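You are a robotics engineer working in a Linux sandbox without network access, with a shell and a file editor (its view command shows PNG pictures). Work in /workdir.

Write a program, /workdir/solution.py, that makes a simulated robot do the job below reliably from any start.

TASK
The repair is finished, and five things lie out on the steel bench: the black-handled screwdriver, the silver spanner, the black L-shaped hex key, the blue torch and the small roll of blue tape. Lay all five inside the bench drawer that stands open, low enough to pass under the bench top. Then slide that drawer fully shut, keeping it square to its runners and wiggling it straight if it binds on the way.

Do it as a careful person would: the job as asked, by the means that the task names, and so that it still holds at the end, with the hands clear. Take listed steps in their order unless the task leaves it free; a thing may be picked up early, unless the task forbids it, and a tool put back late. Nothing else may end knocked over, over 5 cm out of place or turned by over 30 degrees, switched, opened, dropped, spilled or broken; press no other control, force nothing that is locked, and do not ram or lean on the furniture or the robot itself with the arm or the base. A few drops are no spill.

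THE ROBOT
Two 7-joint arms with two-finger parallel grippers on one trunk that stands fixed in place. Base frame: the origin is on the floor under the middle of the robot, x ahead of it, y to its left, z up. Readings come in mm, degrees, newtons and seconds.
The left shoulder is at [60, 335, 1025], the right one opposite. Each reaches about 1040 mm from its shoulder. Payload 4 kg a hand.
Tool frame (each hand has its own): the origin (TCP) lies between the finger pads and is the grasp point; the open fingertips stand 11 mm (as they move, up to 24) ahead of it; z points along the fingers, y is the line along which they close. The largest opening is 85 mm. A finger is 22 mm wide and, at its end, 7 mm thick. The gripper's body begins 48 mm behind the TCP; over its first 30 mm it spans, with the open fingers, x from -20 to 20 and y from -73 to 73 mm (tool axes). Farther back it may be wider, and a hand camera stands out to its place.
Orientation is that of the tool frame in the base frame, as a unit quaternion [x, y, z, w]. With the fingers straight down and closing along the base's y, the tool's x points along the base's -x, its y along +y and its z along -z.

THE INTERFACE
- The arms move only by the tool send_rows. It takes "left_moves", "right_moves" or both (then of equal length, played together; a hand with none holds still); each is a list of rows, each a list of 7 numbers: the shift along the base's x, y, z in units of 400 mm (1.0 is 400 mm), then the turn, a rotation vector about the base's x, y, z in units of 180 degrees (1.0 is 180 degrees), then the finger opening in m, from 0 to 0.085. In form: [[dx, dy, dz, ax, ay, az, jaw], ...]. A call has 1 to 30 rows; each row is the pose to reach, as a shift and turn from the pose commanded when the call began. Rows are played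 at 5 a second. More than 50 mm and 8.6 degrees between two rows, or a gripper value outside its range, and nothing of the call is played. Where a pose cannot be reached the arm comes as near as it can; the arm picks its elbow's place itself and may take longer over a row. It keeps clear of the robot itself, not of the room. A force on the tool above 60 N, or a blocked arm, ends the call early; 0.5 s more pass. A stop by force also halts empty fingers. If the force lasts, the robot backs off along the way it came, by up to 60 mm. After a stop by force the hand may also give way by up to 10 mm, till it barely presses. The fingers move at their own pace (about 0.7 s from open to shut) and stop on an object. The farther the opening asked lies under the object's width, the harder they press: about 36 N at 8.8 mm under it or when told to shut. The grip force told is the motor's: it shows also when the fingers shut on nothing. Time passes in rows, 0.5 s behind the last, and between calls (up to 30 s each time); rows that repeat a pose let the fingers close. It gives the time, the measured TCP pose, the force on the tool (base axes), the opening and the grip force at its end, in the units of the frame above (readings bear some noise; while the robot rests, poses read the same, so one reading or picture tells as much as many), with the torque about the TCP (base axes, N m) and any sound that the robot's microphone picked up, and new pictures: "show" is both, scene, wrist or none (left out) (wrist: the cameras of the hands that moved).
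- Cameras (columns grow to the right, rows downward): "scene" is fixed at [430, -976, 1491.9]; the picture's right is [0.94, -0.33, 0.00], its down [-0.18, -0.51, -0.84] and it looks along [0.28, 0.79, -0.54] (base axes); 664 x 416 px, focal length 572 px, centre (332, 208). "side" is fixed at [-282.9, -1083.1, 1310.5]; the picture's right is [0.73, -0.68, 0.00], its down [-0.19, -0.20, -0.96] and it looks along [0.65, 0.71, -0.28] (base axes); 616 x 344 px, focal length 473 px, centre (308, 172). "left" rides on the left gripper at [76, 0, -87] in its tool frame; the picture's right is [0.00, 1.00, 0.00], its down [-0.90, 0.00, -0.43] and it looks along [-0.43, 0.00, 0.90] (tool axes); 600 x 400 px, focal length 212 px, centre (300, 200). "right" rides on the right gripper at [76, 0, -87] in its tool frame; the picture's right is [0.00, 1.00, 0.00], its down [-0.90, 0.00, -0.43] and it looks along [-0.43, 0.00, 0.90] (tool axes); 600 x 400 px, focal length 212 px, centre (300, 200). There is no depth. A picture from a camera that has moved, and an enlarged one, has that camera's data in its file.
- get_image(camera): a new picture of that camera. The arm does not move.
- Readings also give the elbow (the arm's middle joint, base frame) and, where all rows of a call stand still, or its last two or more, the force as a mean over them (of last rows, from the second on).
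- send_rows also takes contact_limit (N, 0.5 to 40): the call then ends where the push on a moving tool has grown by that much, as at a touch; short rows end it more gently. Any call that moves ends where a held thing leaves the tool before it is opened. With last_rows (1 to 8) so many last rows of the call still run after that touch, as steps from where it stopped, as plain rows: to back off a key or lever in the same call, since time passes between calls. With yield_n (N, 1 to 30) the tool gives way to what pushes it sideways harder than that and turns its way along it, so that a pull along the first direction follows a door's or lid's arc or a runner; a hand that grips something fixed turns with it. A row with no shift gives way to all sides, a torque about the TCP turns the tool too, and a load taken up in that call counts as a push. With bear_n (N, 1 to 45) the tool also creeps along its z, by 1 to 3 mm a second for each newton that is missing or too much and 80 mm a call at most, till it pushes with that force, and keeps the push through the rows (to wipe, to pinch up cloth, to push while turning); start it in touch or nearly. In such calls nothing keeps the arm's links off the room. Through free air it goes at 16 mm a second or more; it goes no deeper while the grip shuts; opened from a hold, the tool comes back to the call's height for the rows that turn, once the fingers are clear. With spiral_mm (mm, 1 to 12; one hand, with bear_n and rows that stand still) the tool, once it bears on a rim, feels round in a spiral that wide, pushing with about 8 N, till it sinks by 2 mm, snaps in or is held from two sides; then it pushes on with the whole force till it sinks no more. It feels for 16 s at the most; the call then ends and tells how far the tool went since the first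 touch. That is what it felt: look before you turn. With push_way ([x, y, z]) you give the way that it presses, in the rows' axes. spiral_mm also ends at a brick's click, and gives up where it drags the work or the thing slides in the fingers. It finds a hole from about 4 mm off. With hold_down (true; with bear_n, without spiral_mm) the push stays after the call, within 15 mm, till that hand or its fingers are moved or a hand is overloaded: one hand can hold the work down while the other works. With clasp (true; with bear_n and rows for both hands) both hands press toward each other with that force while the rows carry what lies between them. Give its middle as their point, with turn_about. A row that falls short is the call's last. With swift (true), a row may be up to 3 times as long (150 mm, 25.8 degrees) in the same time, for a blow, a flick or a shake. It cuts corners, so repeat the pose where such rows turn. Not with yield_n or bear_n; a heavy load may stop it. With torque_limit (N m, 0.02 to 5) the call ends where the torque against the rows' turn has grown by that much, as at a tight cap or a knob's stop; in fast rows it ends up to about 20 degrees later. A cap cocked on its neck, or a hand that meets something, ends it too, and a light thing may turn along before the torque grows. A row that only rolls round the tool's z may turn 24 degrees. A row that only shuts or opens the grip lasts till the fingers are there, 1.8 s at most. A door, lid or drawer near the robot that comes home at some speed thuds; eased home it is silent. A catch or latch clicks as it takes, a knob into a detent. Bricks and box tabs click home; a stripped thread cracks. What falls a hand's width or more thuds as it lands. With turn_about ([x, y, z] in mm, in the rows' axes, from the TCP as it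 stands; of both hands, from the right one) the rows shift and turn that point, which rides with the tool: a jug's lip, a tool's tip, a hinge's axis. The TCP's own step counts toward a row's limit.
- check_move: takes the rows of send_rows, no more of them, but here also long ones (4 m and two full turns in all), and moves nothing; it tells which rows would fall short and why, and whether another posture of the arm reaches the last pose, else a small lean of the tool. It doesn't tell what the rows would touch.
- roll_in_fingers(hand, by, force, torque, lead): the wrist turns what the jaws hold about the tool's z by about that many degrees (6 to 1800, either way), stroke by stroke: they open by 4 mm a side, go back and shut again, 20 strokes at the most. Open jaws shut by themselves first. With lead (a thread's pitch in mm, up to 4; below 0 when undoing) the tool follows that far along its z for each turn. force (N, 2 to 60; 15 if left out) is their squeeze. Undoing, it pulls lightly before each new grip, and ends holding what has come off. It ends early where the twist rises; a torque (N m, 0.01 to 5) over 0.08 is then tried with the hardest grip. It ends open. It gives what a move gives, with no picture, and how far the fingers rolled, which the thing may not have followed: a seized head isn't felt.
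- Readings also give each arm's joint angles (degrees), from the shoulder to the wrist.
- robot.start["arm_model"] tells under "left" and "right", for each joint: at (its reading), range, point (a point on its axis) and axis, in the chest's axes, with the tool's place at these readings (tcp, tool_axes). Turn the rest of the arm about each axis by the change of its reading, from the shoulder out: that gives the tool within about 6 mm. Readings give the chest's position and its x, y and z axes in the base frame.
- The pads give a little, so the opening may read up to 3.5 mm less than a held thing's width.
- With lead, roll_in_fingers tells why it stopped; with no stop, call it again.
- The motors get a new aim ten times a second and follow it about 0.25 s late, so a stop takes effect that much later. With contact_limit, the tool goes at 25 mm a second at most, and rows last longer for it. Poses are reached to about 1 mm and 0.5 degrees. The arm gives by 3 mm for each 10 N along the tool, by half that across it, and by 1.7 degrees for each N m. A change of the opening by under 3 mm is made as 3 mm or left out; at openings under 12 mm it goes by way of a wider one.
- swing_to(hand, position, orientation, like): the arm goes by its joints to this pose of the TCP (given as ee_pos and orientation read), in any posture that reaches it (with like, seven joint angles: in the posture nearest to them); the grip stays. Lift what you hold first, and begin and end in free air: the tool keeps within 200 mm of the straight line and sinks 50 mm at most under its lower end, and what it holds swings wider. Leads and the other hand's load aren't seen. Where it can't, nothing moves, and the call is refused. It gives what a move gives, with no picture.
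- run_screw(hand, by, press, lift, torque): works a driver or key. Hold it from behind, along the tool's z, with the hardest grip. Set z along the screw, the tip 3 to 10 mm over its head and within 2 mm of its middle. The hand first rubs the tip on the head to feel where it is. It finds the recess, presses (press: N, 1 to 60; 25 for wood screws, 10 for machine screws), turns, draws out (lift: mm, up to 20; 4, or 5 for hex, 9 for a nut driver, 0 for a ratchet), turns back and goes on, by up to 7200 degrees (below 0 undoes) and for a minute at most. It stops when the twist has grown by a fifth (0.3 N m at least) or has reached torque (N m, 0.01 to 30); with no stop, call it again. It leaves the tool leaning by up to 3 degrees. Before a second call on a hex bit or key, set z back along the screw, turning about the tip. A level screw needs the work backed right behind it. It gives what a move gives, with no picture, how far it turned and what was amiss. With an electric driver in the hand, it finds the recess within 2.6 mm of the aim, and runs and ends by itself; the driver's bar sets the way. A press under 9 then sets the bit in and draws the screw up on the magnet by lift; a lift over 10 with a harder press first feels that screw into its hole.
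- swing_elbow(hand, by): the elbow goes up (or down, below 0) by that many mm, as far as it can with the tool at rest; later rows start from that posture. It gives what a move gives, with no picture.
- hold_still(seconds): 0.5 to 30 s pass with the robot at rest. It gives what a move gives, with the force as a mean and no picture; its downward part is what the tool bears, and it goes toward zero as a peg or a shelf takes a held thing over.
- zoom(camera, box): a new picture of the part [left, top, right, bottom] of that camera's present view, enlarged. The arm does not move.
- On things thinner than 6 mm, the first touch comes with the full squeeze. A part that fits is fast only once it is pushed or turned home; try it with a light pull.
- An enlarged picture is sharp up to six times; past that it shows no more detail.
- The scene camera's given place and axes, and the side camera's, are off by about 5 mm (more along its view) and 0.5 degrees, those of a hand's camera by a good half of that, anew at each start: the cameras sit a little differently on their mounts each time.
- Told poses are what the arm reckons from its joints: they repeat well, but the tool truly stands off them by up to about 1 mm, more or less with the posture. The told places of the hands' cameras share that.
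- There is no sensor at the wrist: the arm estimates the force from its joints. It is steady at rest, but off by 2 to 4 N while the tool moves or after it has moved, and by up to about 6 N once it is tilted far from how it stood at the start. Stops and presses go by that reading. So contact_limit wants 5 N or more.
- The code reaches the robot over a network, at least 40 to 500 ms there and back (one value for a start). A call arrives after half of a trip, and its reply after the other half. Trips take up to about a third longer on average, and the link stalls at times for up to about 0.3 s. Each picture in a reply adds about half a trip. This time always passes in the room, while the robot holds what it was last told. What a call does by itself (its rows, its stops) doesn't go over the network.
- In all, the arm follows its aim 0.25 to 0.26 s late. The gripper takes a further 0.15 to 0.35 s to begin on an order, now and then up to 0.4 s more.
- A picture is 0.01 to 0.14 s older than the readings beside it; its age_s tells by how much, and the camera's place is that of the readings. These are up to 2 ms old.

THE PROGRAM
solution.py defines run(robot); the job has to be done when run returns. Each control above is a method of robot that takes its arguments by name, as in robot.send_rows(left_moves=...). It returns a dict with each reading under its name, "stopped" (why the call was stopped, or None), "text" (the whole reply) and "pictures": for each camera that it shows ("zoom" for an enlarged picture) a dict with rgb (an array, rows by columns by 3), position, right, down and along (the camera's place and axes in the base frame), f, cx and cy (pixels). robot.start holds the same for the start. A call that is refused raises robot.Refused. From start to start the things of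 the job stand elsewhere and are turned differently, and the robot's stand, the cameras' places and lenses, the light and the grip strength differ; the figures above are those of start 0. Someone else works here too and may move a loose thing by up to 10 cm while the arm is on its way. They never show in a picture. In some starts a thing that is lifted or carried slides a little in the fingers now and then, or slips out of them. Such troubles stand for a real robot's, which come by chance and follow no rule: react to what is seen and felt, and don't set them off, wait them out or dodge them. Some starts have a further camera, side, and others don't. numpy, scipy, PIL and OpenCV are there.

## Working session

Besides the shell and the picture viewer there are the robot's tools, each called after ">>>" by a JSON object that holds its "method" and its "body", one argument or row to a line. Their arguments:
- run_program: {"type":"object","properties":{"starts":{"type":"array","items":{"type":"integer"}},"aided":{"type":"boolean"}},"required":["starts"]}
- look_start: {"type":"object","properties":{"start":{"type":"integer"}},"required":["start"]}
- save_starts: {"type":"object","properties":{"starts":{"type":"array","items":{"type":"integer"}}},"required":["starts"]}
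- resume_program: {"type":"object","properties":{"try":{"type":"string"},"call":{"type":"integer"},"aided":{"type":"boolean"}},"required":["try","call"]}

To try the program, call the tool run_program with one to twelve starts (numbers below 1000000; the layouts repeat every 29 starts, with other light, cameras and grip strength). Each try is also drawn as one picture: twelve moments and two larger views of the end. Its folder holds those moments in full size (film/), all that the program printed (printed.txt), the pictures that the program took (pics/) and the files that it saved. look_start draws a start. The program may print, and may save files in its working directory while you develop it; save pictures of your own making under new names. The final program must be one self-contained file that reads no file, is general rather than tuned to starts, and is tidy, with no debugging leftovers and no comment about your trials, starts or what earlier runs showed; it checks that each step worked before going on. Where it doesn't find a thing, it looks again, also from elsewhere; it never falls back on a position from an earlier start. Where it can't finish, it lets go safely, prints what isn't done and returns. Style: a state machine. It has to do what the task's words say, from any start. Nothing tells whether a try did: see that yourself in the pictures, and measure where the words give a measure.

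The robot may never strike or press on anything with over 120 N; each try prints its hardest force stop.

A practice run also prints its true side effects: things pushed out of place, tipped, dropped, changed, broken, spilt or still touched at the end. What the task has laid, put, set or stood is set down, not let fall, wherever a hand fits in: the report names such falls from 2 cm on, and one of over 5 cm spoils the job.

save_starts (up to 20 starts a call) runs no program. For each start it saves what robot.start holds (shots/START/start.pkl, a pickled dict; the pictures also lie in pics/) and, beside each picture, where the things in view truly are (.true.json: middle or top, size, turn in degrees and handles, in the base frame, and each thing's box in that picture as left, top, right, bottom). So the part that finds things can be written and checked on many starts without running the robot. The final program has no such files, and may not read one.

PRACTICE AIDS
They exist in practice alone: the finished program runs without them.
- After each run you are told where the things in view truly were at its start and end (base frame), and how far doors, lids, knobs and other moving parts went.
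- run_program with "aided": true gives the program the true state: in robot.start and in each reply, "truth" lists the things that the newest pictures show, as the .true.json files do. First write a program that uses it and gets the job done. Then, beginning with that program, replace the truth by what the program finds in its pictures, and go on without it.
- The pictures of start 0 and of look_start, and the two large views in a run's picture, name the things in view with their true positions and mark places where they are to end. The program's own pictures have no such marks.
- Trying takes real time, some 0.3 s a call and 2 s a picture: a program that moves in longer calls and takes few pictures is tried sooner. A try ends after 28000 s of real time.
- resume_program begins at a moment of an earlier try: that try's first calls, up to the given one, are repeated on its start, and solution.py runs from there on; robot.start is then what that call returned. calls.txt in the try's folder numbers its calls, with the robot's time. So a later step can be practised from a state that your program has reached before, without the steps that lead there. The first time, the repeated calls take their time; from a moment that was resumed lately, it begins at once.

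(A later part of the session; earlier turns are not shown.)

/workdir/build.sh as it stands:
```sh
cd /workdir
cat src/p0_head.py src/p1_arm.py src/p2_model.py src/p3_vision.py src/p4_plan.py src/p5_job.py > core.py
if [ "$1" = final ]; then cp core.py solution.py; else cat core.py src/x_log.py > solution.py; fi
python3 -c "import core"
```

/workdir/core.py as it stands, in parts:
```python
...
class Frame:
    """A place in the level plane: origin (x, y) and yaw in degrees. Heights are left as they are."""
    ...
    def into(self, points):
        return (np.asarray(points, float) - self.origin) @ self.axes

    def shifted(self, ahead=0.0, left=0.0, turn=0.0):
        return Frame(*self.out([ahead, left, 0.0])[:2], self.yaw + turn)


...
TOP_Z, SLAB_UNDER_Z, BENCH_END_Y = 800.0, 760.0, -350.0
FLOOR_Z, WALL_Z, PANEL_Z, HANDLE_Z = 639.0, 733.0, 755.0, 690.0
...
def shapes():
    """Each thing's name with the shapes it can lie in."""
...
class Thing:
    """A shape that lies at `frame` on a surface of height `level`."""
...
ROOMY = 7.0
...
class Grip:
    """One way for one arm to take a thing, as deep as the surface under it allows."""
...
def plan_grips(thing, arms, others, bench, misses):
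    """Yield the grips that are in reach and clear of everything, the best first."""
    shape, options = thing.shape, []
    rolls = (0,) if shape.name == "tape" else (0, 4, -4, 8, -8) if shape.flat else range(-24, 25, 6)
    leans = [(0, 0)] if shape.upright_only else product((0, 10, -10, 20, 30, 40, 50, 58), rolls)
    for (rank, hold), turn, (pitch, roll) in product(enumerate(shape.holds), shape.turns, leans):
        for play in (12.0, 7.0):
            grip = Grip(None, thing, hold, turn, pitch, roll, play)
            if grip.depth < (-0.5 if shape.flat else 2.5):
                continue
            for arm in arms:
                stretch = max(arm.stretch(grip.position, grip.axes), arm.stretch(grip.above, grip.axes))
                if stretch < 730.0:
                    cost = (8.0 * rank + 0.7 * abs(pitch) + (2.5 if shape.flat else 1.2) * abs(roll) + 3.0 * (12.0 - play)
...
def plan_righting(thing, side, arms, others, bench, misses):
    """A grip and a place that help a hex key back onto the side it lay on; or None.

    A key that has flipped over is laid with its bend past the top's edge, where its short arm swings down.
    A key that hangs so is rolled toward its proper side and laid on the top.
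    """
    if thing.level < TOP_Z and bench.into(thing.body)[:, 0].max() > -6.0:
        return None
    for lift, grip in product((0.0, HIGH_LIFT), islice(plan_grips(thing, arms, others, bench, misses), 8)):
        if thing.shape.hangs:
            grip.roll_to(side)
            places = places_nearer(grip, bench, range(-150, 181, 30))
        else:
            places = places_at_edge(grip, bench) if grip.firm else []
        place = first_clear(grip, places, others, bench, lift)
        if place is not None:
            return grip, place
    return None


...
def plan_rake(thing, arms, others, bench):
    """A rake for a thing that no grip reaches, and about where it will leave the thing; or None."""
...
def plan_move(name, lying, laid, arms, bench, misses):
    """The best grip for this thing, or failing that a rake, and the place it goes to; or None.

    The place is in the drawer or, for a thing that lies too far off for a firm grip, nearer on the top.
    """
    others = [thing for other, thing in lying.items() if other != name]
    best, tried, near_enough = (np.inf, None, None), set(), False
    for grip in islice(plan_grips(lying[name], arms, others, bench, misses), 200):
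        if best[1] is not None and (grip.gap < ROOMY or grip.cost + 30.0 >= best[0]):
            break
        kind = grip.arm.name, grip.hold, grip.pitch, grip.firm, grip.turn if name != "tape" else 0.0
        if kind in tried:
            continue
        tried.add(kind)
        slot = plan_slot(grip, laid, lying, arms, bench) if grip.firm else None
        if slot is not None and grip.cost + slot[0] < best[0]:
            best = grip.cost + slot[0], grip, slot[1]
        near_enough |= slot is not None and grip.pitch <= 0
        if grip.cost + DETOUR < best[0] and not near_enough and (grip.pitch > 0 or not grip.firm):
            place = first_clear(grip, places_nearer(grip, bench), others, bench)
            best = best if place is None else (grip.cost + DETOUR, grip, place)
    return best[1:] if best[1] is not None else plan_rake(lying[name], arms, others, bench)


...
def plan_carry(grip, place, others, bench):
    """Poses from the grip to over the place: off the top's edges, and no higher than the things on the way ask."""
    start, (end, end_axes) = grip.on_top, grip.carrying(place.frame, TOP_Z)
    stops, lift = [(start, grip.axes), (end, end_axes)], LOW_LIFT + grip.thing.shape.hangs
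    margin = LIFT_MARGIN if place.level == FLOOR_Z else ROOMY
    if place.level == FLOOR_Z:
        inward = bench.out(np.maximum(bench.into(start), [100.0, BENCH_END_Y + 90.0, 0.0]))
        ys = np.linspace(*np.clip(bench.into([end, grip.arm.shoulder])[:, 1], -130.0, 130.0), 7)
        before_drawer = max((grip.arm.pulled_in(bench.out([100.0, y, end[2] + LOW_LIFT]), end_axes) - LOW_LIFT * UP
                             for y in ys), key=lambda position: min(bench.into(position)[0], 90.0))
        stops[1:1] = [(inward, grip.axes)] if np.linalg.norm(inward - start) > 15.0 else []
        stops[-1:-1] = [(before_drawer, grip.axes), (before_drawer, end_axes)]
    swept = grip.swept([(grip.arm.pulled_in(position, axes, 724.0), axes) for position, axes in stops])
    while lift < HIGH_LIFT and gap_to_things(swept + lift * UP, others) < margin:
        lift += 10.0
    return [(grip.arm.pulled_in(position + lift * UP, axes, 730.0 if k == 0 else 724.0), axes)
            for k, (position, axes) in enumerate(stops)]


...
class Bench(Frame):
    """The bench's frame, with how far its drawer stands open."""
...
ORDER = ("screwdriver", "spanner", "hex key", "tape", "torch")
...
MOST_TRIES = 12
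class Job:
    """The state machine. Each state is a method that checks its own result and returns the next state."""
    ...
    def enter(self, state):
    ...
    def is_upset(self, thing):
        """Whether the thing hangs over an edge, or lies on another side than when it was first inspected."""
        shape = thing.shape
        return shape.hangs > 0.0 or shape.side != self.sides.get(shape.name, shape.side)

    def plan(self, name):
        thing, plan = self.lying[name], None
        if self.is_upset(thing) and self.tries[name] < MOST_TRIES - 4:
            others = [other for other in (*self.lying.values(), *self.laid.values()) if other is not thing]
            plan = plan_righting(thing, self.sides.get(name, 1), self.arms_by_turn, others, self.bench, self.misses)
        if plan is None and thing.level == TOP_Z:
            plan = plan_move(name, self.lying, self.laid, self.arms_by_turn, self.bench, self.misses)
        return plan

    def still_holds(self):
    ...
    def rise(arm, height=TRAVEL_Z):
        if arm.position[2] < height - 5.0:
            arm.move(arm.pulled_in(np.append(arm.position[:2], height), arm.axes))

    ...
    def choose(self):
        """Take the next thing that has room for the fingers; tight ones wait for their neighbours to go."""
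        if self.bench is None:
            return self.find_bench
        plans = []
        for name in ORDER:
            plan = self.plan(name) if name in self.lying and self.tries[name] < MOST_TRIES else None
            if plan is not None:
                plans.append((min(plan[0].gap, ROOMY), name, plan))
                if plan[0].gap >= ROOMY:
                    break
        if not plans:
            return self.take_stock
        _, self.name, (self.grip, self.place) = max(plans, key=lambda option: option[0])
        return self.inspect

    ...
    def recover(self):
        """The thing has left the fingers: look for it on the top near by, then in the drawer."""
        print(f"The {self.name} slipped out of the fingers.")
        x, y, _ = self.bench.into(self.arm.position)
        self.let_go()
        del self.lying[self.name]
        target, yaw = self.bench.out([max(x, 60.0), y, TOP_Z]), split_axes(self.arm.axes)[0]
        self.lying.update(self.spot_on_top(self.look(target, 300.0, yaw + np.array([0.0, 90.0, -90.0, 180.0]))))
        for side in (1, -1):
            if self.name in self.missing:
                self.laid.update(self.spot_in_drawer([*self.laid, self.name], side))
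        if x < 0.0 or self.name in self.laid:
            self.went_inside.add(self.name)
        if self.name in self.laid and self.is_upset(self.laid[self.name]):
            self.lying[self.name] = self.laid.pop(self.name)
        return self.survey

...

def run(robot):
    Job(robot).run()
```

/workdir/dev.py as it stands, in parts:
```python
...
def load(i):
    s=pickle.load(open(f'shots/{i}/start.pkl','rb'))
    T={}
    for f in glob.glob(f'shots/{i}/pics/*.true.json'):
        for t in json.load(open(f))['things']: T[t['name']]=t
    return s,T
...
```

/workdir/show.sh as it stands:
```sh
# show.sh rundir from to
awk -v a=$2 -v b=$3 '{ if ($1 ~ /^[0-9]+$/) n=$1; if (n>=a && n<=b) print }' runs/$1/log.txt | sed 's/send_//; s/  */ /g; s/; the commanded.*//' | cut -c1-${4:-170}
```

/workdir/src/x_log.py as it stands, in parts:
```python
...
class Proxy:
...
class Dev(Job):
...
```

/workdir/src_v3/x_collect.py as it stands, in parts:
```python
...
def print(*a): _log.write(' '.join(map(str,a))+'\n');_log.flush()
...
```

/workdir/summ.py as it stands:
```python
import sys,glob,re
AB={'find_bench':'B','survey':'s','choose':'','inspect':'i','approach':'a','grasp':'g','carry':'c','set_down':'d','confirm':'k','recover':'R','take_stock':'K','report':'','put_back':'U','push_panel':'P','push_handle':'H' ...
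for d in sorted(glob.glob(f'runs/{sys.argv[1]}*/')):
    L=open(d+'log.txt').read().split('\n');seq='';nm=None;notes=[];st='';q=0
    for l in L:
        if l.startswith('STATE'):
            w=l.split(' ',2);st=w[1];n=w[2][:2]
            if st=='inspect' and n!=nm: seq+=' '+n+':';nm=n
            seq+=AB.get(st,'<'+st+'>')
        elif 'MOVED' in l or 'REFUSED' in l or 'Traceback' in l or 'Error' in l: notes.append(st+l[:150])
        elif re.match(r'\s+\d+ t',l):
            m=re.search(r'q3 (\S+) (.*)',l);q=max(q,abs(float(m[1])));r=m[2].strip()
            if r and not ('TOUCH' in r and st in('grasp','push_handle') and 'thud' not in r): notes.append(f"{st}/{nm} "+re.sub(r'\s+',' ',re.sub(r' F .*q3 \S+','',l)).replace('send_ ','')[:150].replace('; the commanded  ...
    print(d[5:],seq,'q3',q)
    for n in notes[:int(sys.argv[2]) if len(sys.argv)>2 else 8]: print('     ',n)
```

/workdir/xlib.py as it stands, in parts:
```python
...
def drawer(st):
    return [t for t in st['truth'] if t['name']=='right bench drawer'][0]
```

```bash
cd /workdir && python3 - <<'E'
p='src/p4_plan.py'; s=open(p).read()
s=s.replace('''    shape, options = thing.shape, []
    rolls''','''    shape, options = thing.shape, []
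    if thing.level < TOP_Z and bench.into(thing.body)[:, 0].max() > -6.0:
        return
    rolls''')
s=s.replace('''    if thing.level < TOP_Z and bench.into(thing.body)[:, 0].max() > -6.0:
        return None
    for lift, grip''','''    for lift, grip''')
s=s.replace('''    others = [thing for other, thing in lying.items() if other != name]
    best, tried, near_enough = (np.inf, None, None), set(), False
''','''    others = [thing for other, thing in {**lying, **laid}.items() if other != name]
    on_top = lying[name].level == TOP_Z
    best, tried, near_enough = (np.inf, None, None), set(), not on_top
''')
s=s.replace('''    return best[1:] if best[1] is not None else plan_rake(lying[name], arms, others, bench)
''','''    if best[1] is not None:
        return best[1:]
    return plan_rake(lying[name], arms, others, bench) if on_top else None
''')
s=s.replace('''    if place.level == FLOOR_Z:
        inward''','''    if place.level < grip.thing.level == TOP_Z:
        inward''')
open(p,'w').write(s)
p='src/p5_job.py'; s=open(p).read()
s=s.replace('''        if plan is None and thing.level == TOP_Z:
            plan = plan_move(name, self.lying, self.laid, self.arms_by_turn, self.bench, self.misses)
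        return plan
''','''        return plan or plan_move(name, self.lying, self.laid, self.arms_by_turn, self.bench, self.misses)
''')
s=s.replace('''        for name in ORDER:
            plan = self.plan(name) if name in self.lying and self.tries[name] < MOST_TRIES else None
            if plan is not None:
                plans.append((min(plan[0].gap, ROOMY), name, plan))
                if plan[0].gap >= ROOMY:
                    break
''','''        for name in sorted(self.lying, key=lambda name: (self.lying[name].level, ORDER.index(name))):
            plan = self.plan(name) if self.tries[name] < MOST_TRIES else None
            fell_in = self.lying[name].level < TOP_Z
            if plan is not None:
                plans.append((min(plan[0].gap, ROOMY), name, plan))
                if plan[0].gap >= ROOMY or fell_in:
                    break
            elif fell_in:
                self.laid[name] = self.lying.pop(name)
''')
s=s.replace('''        if self.name in self.laid and self.is_upset(self.laid[self.name]):
''','''        if self.name in self.laid and self.laid[self.name].level == FLOOR_Z:
''')
s=s.replace('''"""The thing has left the fingers: look for it on the top near by, then in the drawer."""''','''"""The thing has left the fingers: look for it on the top near by, then in the drawer, to take it up again."""''')
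open(p,'w').write(s)
import pickle
d=pickle.load(open('runs/037_start1040/p067_approach.pkl','rb'));print(d['bench'])
open('src/x_res.py','w').write('''
def run(robot):
    r = Proxy(robot); j = Dev(r); r.job = j
    j.bench = Bench(Frame(%r, %r, %r), %r); j.arm = j.arms[1]; j.name = 'hex key'
    k = Thing(shapes()['hex key'][0], j.bench.shifted(92, -281), TOP_Z); j.lying = {'hex key': k}
    j.grip = Grip(j.arm, k, k.shape.holds[0], 0.0, 0, 0, 12.0)
    j.laid = {n: Thing(shapes()[n][0], j.bench.shifted(*p), FLOOR_Z) for n, p in (('screwdriver', (-122, 88, 0)), ('spanner', (-75, 96, 0)))}
    st = j.recover
    while st is not None:
        st = j.enter(st)
''' % tuple(float(v) for v in d['bench']))
E
sh build.sh; cat core.py src/x_log.py src/x_res.py > solution.py; sed -n 76,80p runs/037_start1040/calls.txt | cut -c1-120
```

```text
(np.float64(659.2561179232769), np.float64(-45.09376511552758), 0.2699999999999818, np.float64(256.5))
76 193.2 s send_rows
77 195.1 s send_rows
78 197.0 s hold_still
79 198.9 s send_rows
80 200.6 s send_rows
```

>>> {"method": "resume_program", "body": {
  "try": "037_start1040",
  "call": 78
}}

```text
start 1040: the program ran to its end; ended at 470 s after 116 calls; force stops 0; side effects: none; picture: runs/038_start1040/film.png
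truly, at the start (base frame, mm): hex key middle [754.0, -327.0, 803.0], turned 75.0 degrees; inside of the right bench drawer top [670.0, -48.0, 639.0], turned -90.0 degrees; cross screwdriver middle [796.0, 348.0, 815.0], turned 68.0 degrees; spanner middle [745.0, 141.0, 804.0], turned -99.0 degrees; insulating tape middle [831.0, -27.0, 809.0], turned -129.0 degrees; torch middle [1020.0, -180.0, 822.0], turned -178.0 degrees; right bench drawer middle [568.0, -48.0, 673.0], slid to 260.0 (shut 0.0, open 340.0)
truly, at the end (base frame, mm): hex key middle [861.0, -186.0, 642.0], turned -90.0 degrees; cross screwdriver middle [798.0, 38.0, 654.0], turned -90.0 degrees; spanner middle [845.0, 50.0, 643.0], turned -89.0 degrees; insulating tape middle [853.0, -83.0, 648.0], turned -98.0 degrees; torch middle [796.0, -153.0, 661.0], turned -90.0 degrees; right bench drawer middle [828.0, -48.0, 673.0], slid to 0.0 (shut 0.0, open 340.0)
truly, parts that move: right bench drawer slides from 0 (shut) to 340 (open) mm: 260 at the start, -0 to 260 on the way, 0 at the end
The hex key slipped out of the fingers.
All five things are in the drawer and it is shut.
```

```bash
cd /workdir && python3 summ.py 038; head -40 runs/038_start1040/log.txt | sed 's/send_//; s/  */ /g; s/ q3 [-0-9.]*//' | cut -c1-150
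```

```text
038_start1040/ Rs he:iagcdk ta:iagcdk to:iagcdiagcdkKPPHF q3 73.0
STATE recover hex key
 1 t199 r 3 [ -74.4 -130. 809.6] w 16.8 F [2.0, 0.7, 0.1] 
 2 t201 r 4 [ -73.9 -130.1 850.1] w 16.8 F [1.0, 1.5, 0.0] 
 3 t202 r 2 [ -74.5 -129.6 904.8] w 16.8 F [2.1, 0.5, 0.7] 
 4 t204 r 5 [ 42.7 -150.1 1004.9] w 85.2 F [0.4, 0.0, 1.1] 
 5 get_image
 6 t208 r 7 [-110.2 -10.1 987.6] w 85.2 F [0.4, 0.1, -1.2] 
 7 get_image
 SEEN to 0.77 [ 374. -135.] | he 0.96 [-76. -83.] | sc* 0.96 [-121. 89.] | sp* 0.68 [-75. 97.] 
STATE survey hex key
 8 t213 r 13 [ 121.2 -167.6 1087.8] w 85.2 F [0.3, 2.2, -1.0] 
 9 get_image
 SEEN to 0.91 [ 368. -134.] | he 0.96 [-76. -83.] | ta 0.85 [173. 16.] | sc* 0.96 [-121. 89.] | sp* 0.68 [-75. 97.] 
STATE choose hex key
STATE inspect hex key
 10 t218 r 13 [-110. -9.6 986.3] w 85.2 F [1.5, 0.8, 1.0] 
 11 get_image
 SEEN to 0.91 [ 368. -134.] | ta 0.85 [173. 16.] | he 0.96 [-76. -83.] | sc* 0.96 [-121. 89.] | sp* 0.68 [-75. 97.] 
 GRIP right hold 8.0 turn 180.0 pitch 0 roll 0 open 30.0 firm True gap 22 pos [-82.4 -99.2 663.3] place [ -58. -138. 642.] -90
STATE approach hex key
 12 t222 r 6 [-82.4 -99. 905.1] w 85.2 F [2.4, 1.2, 0.0] 
 13 t224 swing r 0 [-82.4 -99.1 905.2] w 85.2 F [2.0, 0.9, -0.5] 
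 14 t226 r 3 [-82.6 -99.4 868.8] w 85.2 F [1.1, 0.9, 0.0] 
STATE grasp hex key
 15 t228 r 3 [-82.5 -99.5 869.1] w 30.4 F [1.2, 0.8, 0.1] 
 16 t233 r 20 6.0 [-81.6 -99.4 769.9] w 30.4 F [0.8, 0.9, 1.9] 
 17 t238 r 20 6.0 [-82.6 -99. 670.8] w 30.4 F [1.4, 1.8, 0.0] 
 18 t240 r 7 6.0 [-82.2 -98.8 662.6] w 30.4 F [1.2, 1.2, 0.5] row 7 (right hand): TOUCH 
 19 t242 r 3 [-82.5 -99. 663.5] w 7.6 F [0.6, 0.9, 0.8] 
STATE carry hex key
 20 t247 r 18 [-82.1 -99. 838. ] w 7.6 F [0.4, 2.4, -0.8] 
 21 t249 r 7 [ -73.7 -146.7 837.9] w 7.6 F [0.9, 0.9, -0.3] 
STATE set_down hex key
 22 t253 r 17 8.0 [ -73.1 -146.3 754.5] w 7.6 F [3.3, 2.9, 1.5] 
 23 t257 r 17 8.0 [ -74.4 -145.9 671.1] w 7.6 F [1.8, 0.8, 1.4] 
 24 t259 r 5 8.0 [ -72.8 -145.5 663.4] w 7.6 F [1.1, 1.7, -0.5] 
 25 t261 r 3 [ -73. -145.4 663.4] w 17.2 F [1.0, 2.0, -1.0] 
 26 t263 r 4 [ -73.6 -146.4 703.2] w 17.2 F [1.1, 0.6, -0.3] 
 27 t265 r 6 [ -73. -145.9 905.5] w 17.2 F [1.4, 2.1, -0.7] 
STATE confirm hex key
```

```bash
cd /workdir && sh build.sh
```

```text
(no output)
```

>>> {"method": "run_program", "body": {
  "starts": [1007,1023,1029,1034,1040]
}}

```text
start 1007: the program ran to its end; ended at 438 s after 205 calls; force stops 0; side effects: none; picture: runs/039_start1007/film.png
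truly, at the start (base frame, mm): hex key middle [875.0, -223.0, 803.0], turned -21.0 degrees; inside of the right bench drawer top [620.0, 2.0, 639.0], turned -90.0 degrees; cross screwdriver middle [853.0, 52.0, 815.0], turned 118.0 degrees; spanner middle [679.0, 68.0, 804.0], turned 6.0 degrees; insulating tape middle [864.0, 264.0, 809.0], turned -134.0 degrees; torch middle [720.0, -280.0, 822.0], turned 104.0 degrees; right bench drawer middle [518.0, 2.0, 673.0], slid to 260.0 (shut 0.0, open 340.0)
truly, at the end (base frame, mm): hex key middle [815.0, 48.0, 642.0], turned -90.0 degrees; cross screwdriver middle [748.0, 94.0, 654.0], turned 89.0 degrees; spanner middle [792.0, -103.0, 643.0], turned -89.0 degrees; insulating tape middle [796.0, 139.0, 648.0], turned -119.0 degrees; torch middle [734.0, -122.0, 661.0], turned 91.0 degrees; right bench drawer middle [778.0, 2.0, 673.0], slid to -0.0 (shut 0.0, open 340.0)
truly, parts that move: right bench drawer slides from 0 (shut) to 340 (open) mm: 260 at the start, -0 to 260 on the way, -0 at the end; tare button slides from 0 (shut) to 2 (open) mm: -0 at the start, -0 to -0 on the way, -0 at the end
All five things are in the drawer and it is shut.

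start 1023: the program ran to its end; ended at 395 s after 175 calls; force stops 0; side effects: none; picture: runs/039_start1023/film.png
truly, at the start (base frame, mm): hex key middle [723.0, -301.0, 803.0], turned 3.0 degrees; inside of the right bench drawer top [520.0, 2.0, 639.0], turned -90.0 degrees; cross screwdriver middle [699.0, 89.0, 815.0], turned -7.0 degrees; spanner middle [595.0, -74.0, 804.0], turned 104.0 degrees; insulating tape middle [667.0, 206.0, 809.0], turned 33.0 degrees; torch middle [740.0, -62.0, 822.0], turned -112.0 degrees; right bench drawer middle [418.0, 2.0, 673.0], slid to 260.0 (shut 0.0, open 340.0)
truly, at the end (base frame, mm): hex key middle [712.0, -138.0, 642.0], turned -90.0 degrees; cross screwdriver middle [648.0, -92.0, 654.0], turned -89.0 degrees; spanner middle [694.0, 21.0, 643.0], turned 90.0 degrees; insulating tape middle [691.0, 150.0, 648.0], turned -44.0 degrees; torch middle [644.0, 94.0, 661.0], turned 103.0 degrees; right bench drawer middle [678.0, 2.0, 673.0], slid to 0.0 (shut 0.0, open 340.0)
truly, parts that move: right bench drawer slides from 0 (shut) to 340 (open) mm: 260 at the start, 0 to 260 on the way, 0 at the end
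The hex key slipped out of the fingers.
All five things are in the drawer and it is shut.

start 1029: the program ran to its end; ended at 459 s after 186 calls; force stops 0; side effects: none; picture: runs/039_start1029/film.png
truly, at the start (base frame, mm): hex key middle [733.0, -324.0, 803.0], turned -126.0 degrees; inside of the right bench drawer top [670.0, -48.0, 639.0], turned -90.0 degrees; cross screwdriver middle [761.0, 366.0, 815.0], turned -91.0 degrees; spanner middle [752.0, -124.0, 804.0], turned 94.0 degrees; insulating tape middle [755.0, 214.0, 809.0], turned -99.0 degrees; torch middle [985.0, -101.0, 822.0], turned 178.0 degrees; right bench drawer middle [568.0, -48.0, 673.0], slid to 260.0 (shut 0.0, open 340.0)
truly, at the end (base frame, mm): hex key middle [861.0, 90.0, 642.0], turned -90.0 degrees; cross screwdriver middle [808.0, 44.0, 654.0], turned 85.0 degrees; spanner middle [847.0, -147.0, 643.0], turned 91.0 degrees; insulating tape middle [865.0, -14.0, 648.0], turned 7.0 degrees; torch middle [795.0, -150.0, 661.0], turned -90.0 degrees; right bench drawer middle [828.0, -48.0, 673.0], slid to 0.0 (shut 0.0, open 340.0)
truly, parts that move: right bench drawer slides from 0 (shut) to 340 (open) mm: 260 at the start, -0 to 260 on the way, 0 at the end
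All five things are in the drawer and it is shut.

start 1034: the program ran to its end; ended at 407 s after 186 calls; force stops 0; side effects: none; picture: runs/039_start1034/film.png
truly, at the start (base frame, mm): hex key middle [696.0, -17.0, 803.0], turned -94.0 degrees; inside of the right bench drawer top [520.0, 102.0, 639.0], turned -90.0 degrees; cross screwdriver middle [644.0, 521.0, 815.0], turned -60.0 degrees; spanner middle [595.0, 129.0, 804.0], turned -72.0 degrees; insulating tape middle [856.0, 362.0, 809.0], turned 76.0 degrees; torch middle [721.0, -143.0, 822.0], turned 148.0 degrees; right bench drawer middle [418.0, 102.0, 673.0], slid to 260.0 (shut 0.0, open 340.0)
truly, at the end (base frame, mm): hex key middle [707.0, 155.0, 642.0], turned -90.0 degrees; cross screwdriver middle [648.0, 184.0, 654.0], turned -90.0 degrees; spanner middle [694.0, -4.0, 643.0], turned -89.0 degrees; insulating tape middle [713.0, 246.0, 648.0], turned -165.0 degrees; torch middle [645.0, -1.0, 661.0], turned -91.0 degrees; right bench drawer middle [678.0, 102.0, 673.0], slid to 0.0 (shut 0.0, open 340.0)
truly, parts that move: right bench drawer slides from 0 (shut) to 340 (open) mm: 260 at the start, 0 to 263.4 on the way, 0 at the end
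All five things are in the drawer and it is shut.

start 1040: the program ran to its end; ended at 457 s after 191 calls; force stops 0; side effects: none; picture: runs/039_start1040/film.png
truly, at the start (base frame, mm): hex key middle [754.0, -327.0, 803.0], turned 75.0 degrees; inside of the right bench drawer top [670.0, -48.0, 639.0], turned -90.0 degrees; cross screwdriver middle [796.0, 348.0, 815.0], turned 68.0 degrees; spanner middle [745.0, 141.0, 804.0], turned -99.0 degrees; insulating tape middle [831.0, -27.0, 809.0], turned -129.0 degrees; torch middle [1020.0, -180.0, 822.0], turned -178.0 degrees; right bench drawer middle [568.0, -48.0, 673.0], slid to 260.0 (shut 0.0, open 340.0)
truly, at the end (base frame, mm): hex key middle [832.0, -185.0, 642.0], turned 90.0 degrees; cross screwdriver middle [797.0, 39.0, 654.0], turned -91.0 degrees; spanner middle [845.0, 46.0, 643.0], turned -89.0 degrees; insulating tape middle [854.0, -88.0, 648.0], turned -99.0 degrees; torch middle [793.0, -168.0, 661.0], turned 104.0 degrees; right bench drawer middle [828.0, -48.0, 673.0], slid to 0.0 (shut 0.0, open 340.0)
truly, parts that move: right bench drawer slides from 0 (shut) to 340 (open) mm: 260 at the start, -0 to 260 on the way, 0 at the end
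The hex key slipped out of the fingers.
All five things are in the drawer and it is shut.
```

```bash
cd /workdir && python3 summ.py 039 6 | cut -c1-170; grep -h -A12 "STATE recover" runs/039*/log.txt | grep SEEN | cut -c1-200
```

```text
039_start1007/ Bs sc:iagcdiagcdk sp:iagcdk he:iNi ta:iagcdk to:iagcdk he:iagcdiagcdkKPPHF q3 68.6
      set_down/sc  28 t66 l 2 8.0 [146.8 179.4 841.1] w 24.9 row 2 (left hand): TOUCH 
      set_down/to  133 t290 r 19 8.0 [-125.1 -111.4 683. ] w 28.5 row 19 (right hand): TOUCH 
      set_down/to  134 t291 r 8 8.0 [-125.7 -111.9 683.1] w 28.5 row 4 (right hand): TOUCH 
      set_down/he  170 t356 r 6 8.0 [-74.8 32.8 669.8] w 0.0 row 5 (right hand): TOUCH 
      set_down/he  171 t357 r 5 8.0 [-74.3 34.5 669.8] w 0.0 row 5 (right hand): TOUCH 
039_start1023/ Bs sc:iagcdk sp:iagcdk he:iagcRsiagcdk ta:iagcdk to:iagcdkKPPHF q3 44.6
      carry/he  71 t154 r 12 [ 138.9 -172.5 887.8] w 0.0 row 9 (right hand): the held thing left the tool 
      set_down/ta  116 t250 l 17 8.0 [-80. 150.3 673.4] w 60.0 row 17 (left hand): TOUCH 
      set_down/ta  117 t251 l 8 8.0 [-79.8 150.3 673.4] w 60.0 row 3 (left hand): TOUCH 
039_start1029/ Bs sc:iagcdk sp:iagcdk he:iagcdk ta:iagcdk to:iagcdiagcdkKPPHF q3 71.0
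      push_handle/to  178 t438 r 14 10.0 [-14.2 -0.1 696.7] w 9.6 thud
039_start1034/ Bs sc:iagcdk sp:iagcdk he:iagcdk ta:iagcdiagcdk to:iagcdkKPPHF q3 124.6
039_start1040/ Bs sc:iagcdk sp:iagcdk he:iagcRsiagcdk ta:iagcdk to:iagcdiagcdkKPPHF q3 69.9
      carry/he  74 t185 r 9 [ 98.8 -177.2 839. ] w 0.0 row 6 (right hand): the held thing left the tool 
      push_handle/to  184 t436 r 20 10.0 [-10.8 -0.9 696.9] w 9.6 row 20 (right hand): TOUCH thud
  SEEN to 0.92 [228. -60.]  | ta 0.74 [157. 203.]  | he 0.93 [ 142. -175.]  | sc* 0.93 [-123.  -89.]  | sp* 0.57 [-76.  20.] 
  SEEN to 0.92 [228. -60.]  | ta 0.74 [157. 203.]  | he 0.93 [ 142. -175.]  | sc* 0.93 [-123.  -89.]  | sp* 0.57 [-76.  20.] 
  SEEN to 0.92 [228. -60.]  | ta 0.74 [157. 203.]  | he 0.95 [ 142. -175.]  | sc* 0.93 [-123.  -89.]  | sp* 0.57 [-76.  20.] 
  SEEN to 0.84 [ 370. -136.]  | ta 0.85 [173.  16.]  | he 0.95 [  79. -218.]  | sc* 0.81 [-120.   93.]  | sp* 0.63 [-73.  96.] 
  SEEN to 0.84 [ 370. -136.]  | ta 0.85 [173.  16.]  | he 0.95 [  79. -218.]  | sc* 0.81 [-120.   93.]  | sp* 0.63 [-73.  96.] 
```

```bash
cd /workdir && cat > src/x_res2.py <<'E'

def run(robot):
    j = Job(robot); j.rise(j.arms[1]); robot.hold_still(seconds=5.0)
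E
cat core.py src/x_res2.py > solution.py; sh show.sh 039_start1007 163 174 150 | grep -v SEEN; grep -n -B1 -A1 "q3 -\?1[0-9][0-9]" runs/039_start1034/log.txt | sed 's/send_//; s/  */ /g' | cut -c1-120 | head -20
```

```text
 163 t335 r 3 [ 131.7 -267.5 825.2] w 7.5 F [0.5, 3.4, 5.1] q3 7.2 
STATE carry hex key
 164 t336 r 2 [ 128.7 -271.1 834.5] w 7.5 F [0.9, 1.5, -0.4] q3 7.3 
 165 t340 r 16 [ 93.1 -23.5 837.4] w 7.5 F [-1.3, 2.6, -2.2] q3 7.7 
 166 t343 r 11 [ 93.2 -24.3 839.1] w 7.5 F [-1.6, 2.6, -2.4] q3 14.6 
 167 t346 r 12 [-75.8 33.4 838.6] w 7.5 F [0.1, 1.1, -2.5] q3 14.8 
STATE set_down hex key
 168 t350 r 17 8.0 [-75.1 34.5 754.6] w 7.5 F [1.8, 0.5, -0.4] q3 13.8 
 169 t354 r 17 8.0 [-74.7 34.5 672.6] w 6.9 F [1.0, 1.6, 2.5] q3 12.8 
 170 t356 r 6 8.0 [-74.8 32.8 669.8] w 0.0 F [0.5, 1.7, 1.7] q3 12.7 row 5 (right hand): TOUCH 
 171 t357 r 5 8.0 [-74.3 34.5 669.8] w 0.0 F [0.3, 1.2, 1.8] q3 12.8 row 5 (right hand): TOUCH 
 172 t359 r 3 [-74.3 34.7 670.1] w 16.8 F [1.7, 1.5, 0.6] q3 12.8 
 173 t360 r 4 [-74. 34.1 709.6] w 16.8 F [1.5, 1.5, -1.5] q3 13.7 
 174 t362 r 6 [-74.5 34.4 904.9] w 16.8 F [0.0, 2.6, -1.1] q3 17.0 
STATE confirm hex key
4- 3 t11 swing r 0 [ 254.1 -751.6 1045.2] w 85.3 F [-1.0, 1.0, -1.8] q3 2.0 
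5: 4 t15 l 18 [ 432.5 229.7 1056.3] w 85.3 F [-1.2, 1.2, -0.3] q3 121.6 
6: 5 t19 l 18 [406.1 98.9 986.6] w 85.3 F [-1.6, 1.2, 0.5] q3 123.9 
7- 6 get_image
--
9- 8 t26 l 12 [405.9 118.3 986. ] w 85.3 F [-1.7, 0.6, -0.6] q3 78.1 
10: 9 t28 swing l 0 [406.1 118.1 986. ] w 85.3 F [-1.0, -0.3, -0.4] q3 124.6 
11- 10 get_image
```

>>> {"method": "resume_program", "body": {
  "try": "037_start1040",
  "call": 78
}}

```text
start 1040: the program ran to its end; ended at 205 s after 2 calls; force stops 0; side effects: tool hex key was dropped, not set down; picture: runs/040_start1040/film.png
truly, at the start (base frame, mm): hex key middle [754.0, -327.0, 803.0], turned 75.0 degrees; inside of the right bench drawer top [670.0, -48.0, 639.0], turned -90.0 degrees; cross screwdriver middle [796.0, 348.0, 815.0], turned 68.0 degrees; spanner middle [745.0, 141.0, 804.0], turned -99.0 degrees; insulating tape middle [831.0, -27.0, 809.0], turned -129.0 degrees; torch middle [1020.0, -180.0, 822.0], turned -178.0 degrees; right bench drawer middle [568.0, -48.0, 673.0], slid to 260.0 (shut 0.0, open 340.0)
truly, at the end (base frame, mm): hex key middle [584.0, -132.0, 642.0], turned -48.0 degrees; inside of the right bench drawer top [670.0, -48.0, 639.0], turned -90.0 degrees; cross screwdriver middle [538.0, 38.0, 654.0], turned -90.0 degrees; spanner middle [585.0, 50.0, 643.0], turned -89.0 degrees; insulating tape middle [831.0, -27.0, 809.0], turned -129.0 degrees; torch middle [1020.0, -180.0, 822.0], turned -178.0 degrees; right bench drawer middle [568.0, -48.0, 673.0], slid to 260.0 (shut 0.0, open 340.0)
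truly, parts that move: right bench drawer slides from 0 (shut) to 340 (open) mm: 260 at the start, 260 to 260 on the way, 260 at the end
```

```bash
cd /workdir && sh build.sh && rm -rf src_v3 && cp -r src src_v3
```

```text
(no output)
```

>>> {"method": "run_program", "body": {
  "starts": [1047,1048,1049,1050,1051,1052,1053,1054,1055,1056,1057,1058]
}}

```text
start 1047: the program ran to its end; ended at 412 s after 164 calls; force stops 0; side effects: none; picture: runs/041_start1047/film.png
truly, at the start (base frame, mm): hex key middle [734.0, -258.0, 803.0], turned -117.0 degrees; inside of the right bench drawer top [470.0, -48.0, 639.0], turned -90.0 degrees; cross screwdriver middle [655.0, -14.0, 815.0], turned 11.0 degrees; spanner middle [502.0, -82.0, 804.0], turned 77.0 degrees; insulating tape middle [627.0, 233.0, 809.0], turned -41.0 degrees; torch middle [836.0, -13.0, 822.0], turned -95.0 degrees; right bench drawer middle [368.0, -48.0, 673.0], slid to 260.0 (shut 0.0, open 340.0)
truly, at the end (base frame, mm): hex key middle [658.0, -187.0, 642.0], turned -91.0 degrees; cross screwdriver middle [599.0, -144.0, 654.0], turned -89.0 degrees; spanner middle [643.0, -29.0, 643.0], turned 91.0 degrees; insulating tape middle [641.0, 98.0, 648.0], turned -105.0 degrees; torch middle [591.0, 59.0, 660.0], turned -77.0 degrees; right bench drawer middle [628.0, -48.0, 673.0], slid to 0.0 (shut 0.0, open 340.0)
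truly, parts that move: right bench drawer slides from 0 (shut) to 340 (open) mm: 260 at the start, -0 to 260 on the way, 0 at the end; left bench drawer slides from 0 (shut) to 340 (open) mm: 0 at the start, 0 to 0 on the way, 0 at the end
All five things are in the drawer and it is shut.

start 1048: the program ran to its end; ended at 420 s after 185 calls; force stops 0; side effects: none; picture: runs/041_start1048/film.png
truly, at the start (base frame, mm): hex key middle [589.0, -316.0, 803.0], turned 7.0 degrees; inside of the right bench drawer top [520.0, 2.0, 639.0], turned -90.0 degrees; cross screwdriver middle [610.0, 353.0, 815.0], turned 124.0 degrees; spanner middle [620.0, -17.0, 804.0], turned -150.0 degrees; insulating tape middle [765.0, 22.0, 809.0], turned 127.0 degrees; torch middle [809.0, -194.0, 822.0], turned 172.0 degrees; right bench drawer middle [418.0, 2.0, 673.0], slid to 260.0 (shut 0.0, open 340.0)
truly, at the end (base frame, mm): hex key middle [683.0, 139.0, 642.0], turned 90.0 degrees; cross screwdriver middle [645.0, -84.0, 654.0], turned 90.0 degrees; spanner middle [693.0, -13.0, 643.0], turned 90.0 degrees; insulating tape middle [710.0, -142.0, 648.0], turned 137.0 degrees; torch middle [643.0, 113.0, 661.0], turned -91.0 degrees; right bench drawer middle [678.0, 2.0, 673.0], slid to 0.0 (shut 0.0, open 340.0)
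truly, parts that move: right bench drawer slides from 0 (shut) to 340 (open) mm: 260 at the start, -0 to 260 on the way, 0 at the end
All five things are in the drawer and it is shut.

start 1049: the program ran to its end; ended at 403 s after 160 calls; force stops 0; side effects: none; picture: runs/041_start1049/film.png
truly, at the start (base frame, mm): hex key middle [656.0, -265.0, 803.0], turned -92.0 degrees; inside of the right bench drawer top [620.0, 2.0, 639.0], turned -90.0 degrees; cross screwdriver middle [746.0, 340.0, 815.0], turned -9.0 degrees; spanner middle [853.0, -190.0, 804.0], turned 35.0 degrees; insulating tape middle [834.0, 115.0, 809.0], turned 63.0 degrees; torch middle [845.0, -23.0, 822.0], turned -177.0 degrees; right bench drawer middle [518.0, 2.0, 673.0], slid to 260.0 (shut 0.0, open 340.0)
truly, at the end (base frame, mm): hex key middle [811.0, -134.0, 642.0], turned -90.0 degrees; cross screwdriver middle [744.0, 86.0, 654.0], turned -89.0 degrees; spanner middle [795.0, 21.0, 643.0], turned 90.0 degrees; insulating tape middle [813.0, 170.0, 648.0], turned 122.0 degrees; torch middle [754.0, -108.0, 661.0], turned -90.0 degrees; right bench drawer middle [778.0, 2.0, 673.0], slid to -0.0 (shut 0.0, open 340.0)
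truly, parts that move: right bench drawer slides from 0 (shut) to 340 (open) mm: 260 at the start, -0 to 260 on the way, -0 at the end
All five things are in the drawer and it is shut.

start 1050: the program ran to its end; ended at 434 s after 178 calls; force stops 0; side effects: none; picture: runs/041_start1050/film.png
truly, at the start (base frame, mm): hex key middle [607.0, -364.0, 803.0], turned 150.0 degrees; inside of the right bench drawer top [470.0, -48.0, 639.0], turned -90.0 degrees; cross screwdriver middle [733.0, 141.0, 815.0], turned 98.0 degrees; spanner middle [521.0, -138.0, 804.0], turned 87.0 degrees; insulating tape middle [629.0, 225.0, 809.0], turned -47.0 degrees; torch middle [798.0, -104.0, 822.0], turned 102.0 degrees; right bench drawer middle [368.0, -48.0, 673.0], slid to 260.0 (shut 0.0, open 340.0)
truly, at the end (base frame, mm): hex key middle [633.0, -182.0, 642.0], turned 90.0 degrees; cross screwdriver middle [594.0, -132.0, 654.0], turned 91.0 degrees; spanner middle [646.0, -27.0, 643.0], turned 91.0 degrees; insulating tape middle [654.0, 99.0, 648.0], turned -168.0 degrees; torch middle [594.0, 60.0, 661.0], turned -89.0 degrees; right bench drawer middle [628.0, -48.0, 673.0], slid to -0.0 (shut 0.0, open 340.0)
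truly, parts that move: right bench drawer slides from 0 (shut) to 340 (open) mm: 260 at the start, -0 to 260 on the way, -0 at the end; left bench drawer slides from 0 (shut) to 340 (open) mm: 0 at the start, 0 to 0 on the way, 0 at the end
All five things are in the drawer and it is shut.

start 1051: the program ran to its end; ended at 499 s after 244 calls; force stops 0; side effects: none; picture: runs/041_start1051/film.png
truly, at the start (base frame, mm): hex key middle [597.0, -238.0, 803.0], turned 9.0 degrees; inside of the right bench drawer top [570.0, 52.0, 639.0], turned -90.0 degrees; cross screwdriver middle [690.0, 353.0, 815.0], turned 58.0 degrees; spanner middle [623.0, 101.0, 804.0], turned -166.0 degrees; insulating tape middle [876.0, 263.0, 809.0], turned -18.0 degrees; torch middle [784.0, -37.0, 822.0], turned 177.0 degrees; right bench drawer middle [468.0, 52.0, 673.0], slid to 260.0 (shut 0.0, open 340.0)
truly, at the end (base frame, mm): hex key middle [759.0, -85.0, 642.0], turned -90.0 degrees; cross screwdriver middle [694.0, 137.0, 654.0], turned -90.0 degrees; spanner middle [742.0, 73.0, 643.0], turned 91.0 degrees; insulating tape middle [763.0, 199.0, 648.0], turned 105.0 degrees; torch middle [694.0, -54.0, 661.0], turned -90.0 degrees; right bench drawer middle [728.0, 52.0, 673.0], slid to 0.0 (shut 0.0, open 340.0)
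truly, parts that move: right bench drawer slides from 0 (shut) to 340 (open) mm: 260 at the start, -0 to 260 on the way, 0 at the end
The hex key slipped out of the fingers.
All five things are in the drawer and it is shut.

start 1052: the program ran to its end; ended at 392 s after 165 calls; force stops 0; side effects: none; picture: runs/041_start1052/film.png
truly, at the start (base frame, mm): hex key middle [723.0, -301.0, 803.0], turned 3.0 degrees; inside of the right bench drawer top [520.0, 2.0, 639.0], turned -90.0 degrees; cross screwdriver middle [699.0, 89.0, 815.0], turned -7.0 degrees; spanner middle [595.0, -74.0, 804.0], turned 104.0 degrees; insulating tape middle [667.0, 206.0, 809.0], turned 33.0 degrees; torch middle [740.0, -62.0, 822.0], turned -112.0 degrees; right bench drawer middle [418.0, 2.0, 673.0], slid to 260.0 (shut 0.0, open 340.0)
truly, at the end (base frame, mm): hex key middle [706.0, -141.0, 642.0], turned -90.0 degrees; cross screwdriver middle [651.0, -93.0, 654.0], turned -87.0 degrees; spanner middle [690.0, 22.0, 643.0], turned 91.0 degrees; insulating tape middle [688.0, 152.0, 648.0], turned -73.0 degrees; torch middle [637.0, 103.0, 661.0], turned 103.0 degrees; right bench drawer middle [678.0, 2.0, 673.0], slid to 0.0 (shut 0.0, open 340.0)
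truly, parts that move: right bench drawer slides from 0 (shut) to 340 (open) mm: 260 at the start, -0 to 260 on the way, 0 at the end
All five things are in the drawer and it is shut.

start 1053: the program ran to its end; ended at 386 s after 150 calls; force stops 0; side effects: none; picture: runs/041_start1053/film.png
truly, at the start (base frame, mm): hex key middle [683.0, 350.0, 803.0], turned -10.0 degrees; inside of the right bench drawer top [543.0, 405.0, 639.0], turned -45.0 degrees; cross screwdriver middle [391.0, 748.0, 815.0], turned 116.0 degrees; spanner middle [616.0, 589.0, 804.0], turned 25.0 degrees; insulating tape middle [776.0, 611.0, 809.0], turned -30.0 degrees; torch middle [887.0, 389.0, 822.0], turned 115.0 degrees; right bench drawer middle [471.0, 333.0, 673.0], slid to 260.0 (shut 0.0, open 340.0)
truly, at the end (base frame, mm): hex key middle [772.0, 445.0, 642.0], turned -45.0 degrees; cross screwdriver middle [692.0, 425.0, 654.0], turned -48.0 degrees; spanner middle [655.0, 544.0, 643.0], turned -45.0 degrees; insulating tape middle [553.0, 628.0, 648.0], turned 44.0 degrees; torch middle [542.0, 560.0, 661.0], turned 151.0 degrees; right bench drawer middle [655.0, 517.0, 673.0], slid to 0.0 (shut 0.0, open 340.0); sponge middle [254.0, 1103.0, 816.0]
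truly, parts that move: right bench drawer slides from 0 (shut) to 340 (open) mm: 260 at the start, -0 to 260.7 on the way, 0 at the end
All five things are in the drawer and it is shut.

start 1054: the program ran to its end; ended at 388 s after 169 calls; force stops 0; side effects: none; picture: runs/041_start1054/film.png
truly, at the start (base frame, mm): hex key middle [737.0, -129.0, 803.0], turned 93.0 degrees; inside of the right bench drawer top [520.0, 52.0, 639.0], turned -90.0 degrees; cross screwdriver middle [785.0, 334.0, 815.0], turned -25.0 degrees; spanner middle [560.0, -44.0, 804.0], turned 119.0 degrees; insulating tape middle [764.0, 16.0, 809.0], turned 110.0 degrees; torch middle [858.0, -111.0, 822.0], turned -3.0 degrees; right bench drawer middle [418.0, 52.0, 673.0], slid to 260.0 (shut 0.0, open 340.0)
truly, at the end (base frame, mm): hex key middle [711.0, -81.0, 642.0], turned -90.0 degrees; cross screwdriver middle [653.0, -40.0, 652.0], turned -87.0 degrees; spanner middle [693.0, 73.0, 643.0], turned 91.0 degrees; insulating tape middle [705.0, 209.0, 648.0], turned 125.0 degrees; torch middle [645.0, 165.0, 661.0], turned 104.0 degrees; right bench drawer middle [678.0, 52.0, 673.0], slid to 0.0 (shut 0.0, open 340.0)
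truly, parts that move: right bench drawer slides from 0 (shut) to 340 (open) mm: 260 at the start, 0 to 260 on the way, 0 at the end
All five things are in the drawer and it is shut.

start 1055: the program ran to its end; ended at 353 s after 157 calls; force stops 0; side effects: none; picture: runs/041_start1055/film.png
truly, at the start (base frame, mm): hex key middle [672.0, -205.0, 803.0], turned -37.0 degrees; inside of the right bench drawer top [570.0, 52.0, 639.0], turned -90.0 degrees; cross screwdriver middle [822.0, 402.0, 815.0], turned 117.0 degrees; spanner middle [614.0, 22.0, 804.0], turned 82.0 degrees; insulating tape middle [769.0, 38.0, 809.0], turned 4.0 degrees; torch middle [743.0, -66.0, 822.0], turned -171.0 degrees; right bench drawer middle [468.0, 52.0, 673.0], slid to 260.0 (shut 0.0, open 340.0)
truly, at the end (base frame, mm): hex key middle [730.0, -82.0, 642.0], turned 90.0 degrees; cross screwdriver middle [692.0, 151.0, 654.0], turned 89.0 degrees; spanner middle [744.0, 75.0, 643.0], turned 91.0 degrees; insulating tape middle [753.0, 204.0, 648.0], turned 5.0 degrees; torch middle [688.0, -74.0, 661.0], turned 90.0 degrees; right bench drawer middle [728.0, 52.0, 673.0], slid to 0.0 (shut 0.0, open 340.0)
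truly, parts that move: right bench drawer slides from 0 (shut) to 340 (open) mm: 260 at the start, 0 to 260.4 on the way, 0 at the end; tare button slides from 0 (shut) to 2 (open) mm: -0 at the start, -0 to -0 on the way, -0 at the end
All five things are in the drawer and it is shut.

start 1056: the program ran to its end; ended at 513 s after 234 calls; force stops 0; side effects: none; picture: runs/041_start1056/film.png
truly, at the start (base frame, mm): hex key middle [515.0, -881.0, 803.0], turned -173.0 degrees; inside of the right bench drawer top [546.0, -472.0, 639.0], turned -135.0 degrees; cross screwdriver middle [865.0, -342.0, 815.0], turned 30.0 degrees; spanner middle [663.0, -428.0, 804.0], turned 4.0 degrees; insulating tape middle [844.0, -518.0, 809.0], turned 171.0 degrees; torch middle [829.0, -670.0, 822.0], turned 144.0 degrees; right bench drawer middle [474.0, -400.0, 673.0], slid to 260.0 (shut 0.0, open 340.0)
truly, at the end (base frame, mm): hex key middle [585.0, -705.0, 642.0], turned -135.0 degrees; cross screwdriver middle [563.0, -635.0, 654.0], turned -134.0 degrees; spanner middle [682.0, -581.0, 643.0], turned 46.0 degrees; insulating tape middle [789.0, -494.0, 648.0], turned -170.0 degrees; torch middle [717.0, -479.0, 661.0], turned -135.0 degrees; right bench drawer middle [658.0, -584.0, 673.0], slid to -0.0 (shut 0.0, open 340.0)
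truly, parts that move: right bench drawer slides from 0 (shut) to 340 (open) mm: 260 at the start, -0 to 260 on the way, -0 at the end; tare button slides from 0 (shut) to 2 (open) mm: -0 at the start, -0 to -0 on the way, -0 at the end
The hex key slipped out of the fingers.
All five things are in the drawer and it is shut.

start 1057: the program ran to its end; ended at 428 s after 166 calls; force stops 0; side effects: none; picture: runs/041_start1057/film.png
truly, at the start (base frame, mm): hex key middle [570.0, -299.0, 803.0], turned -62.0 degrees; inside of the right bench drawer top [470.0, -48.0, 639.0], turned -90.0 degrees; cross screwdriver middle [703.0, 255.0, 815.0], turned 34.0 degrees; spanner middle [624.0, 18.0, 804.0], turned 136.0 degrees; insulating tape middle [515.0, 208.0, 809.0], turned -180.0 degrees; torch middle [748.0, -236.0, 822.0], turned 173.0 degrees; right bench drawer middle [368.0, -48.0, 673.0], slid to 260.0 (shut 0.0, open 340.0)
truly, at the end (base frame, mm): hex key middle [633.0, -190.0, 642.0], turned 90.0 degrees; cross screwdriver middle [596.0, -143.0, 654.0], turned -88.0 degrees; spanner middle [646.0, -27.0, 643.0], turned 91.0 degrees; insulating tape middle [667.0, 118.0, 648.0], turned 105.0 degrees; torch middle [578.0, 65.0, 661.0], turned -75.0 degrees; right bench drawer middle [628.0, -48.0, 673.0], slid to 0.1 (shut 0.0, open 340.0)
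truly, parts that move: right bench drawer slides from 0 (shut) to 340 (open) mm: 260 at the start, -0 to 260.3 on the way, 0.1 at the end
All five things are in the drawer and it is shut.

start 1058: the program ran to its end; ended at 431 s after 190 calls; force stops 0; side effects: none; picture: runs/041_start1058/film.png
truly, at the start (base frame, mm): hex key middle [733.0, -324.0, 803.0], turned -126.0 degrees; inside of the right bench drawer top [670.0, -48.0, 639.0], turned -90.0 degrees; cross screwdriver middle [761.0, 366.0, 815.0], turned -91.0 degrees; spanner middle [752.0, -124.0, 804.0], turned 94.0 degrees; insulating tape middle [755.0, 214.0, 809.0], turned -99.0 degrees; torch middle [985.0, -101.0, 822.0], turned 178.0 degrees; right bench drawer middle [568.0, -48.0, 673.0], slid to 260.0 (shut 0.0, open 340.0)
truly, at the end (base frame, mm): hex key middle [860.0, -189.0, 642.0], turned -90.0 degrees; cross screwdriver middle [791.0, 42.0, 654.0], turned -90.0 degrees; spanner middle [844.0, -32.0, 643.0], turned 91.0 degrees; insulating tape middle [858.0, 92.0, 648.0], turned 126.0 degrees; torch middle [792.0, -156.0, 661.0], turned -90.0 degrees; right bench drawer middle [828.0, -48.0, 673.0], slid to 0.0 (shut 0.0, open 340.0)
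truly, parts that move: right bench drawer slides from 0 (shut) to 340 (open) mm: 260 at the start, 0 to 260 on the way, 0 at the end; tare button slides from 0 (shut) to 2 (open) mm: -0 at the start, -0 to -0 on the way, -0 at the end
All five things are in the drawer and it is shut.
```

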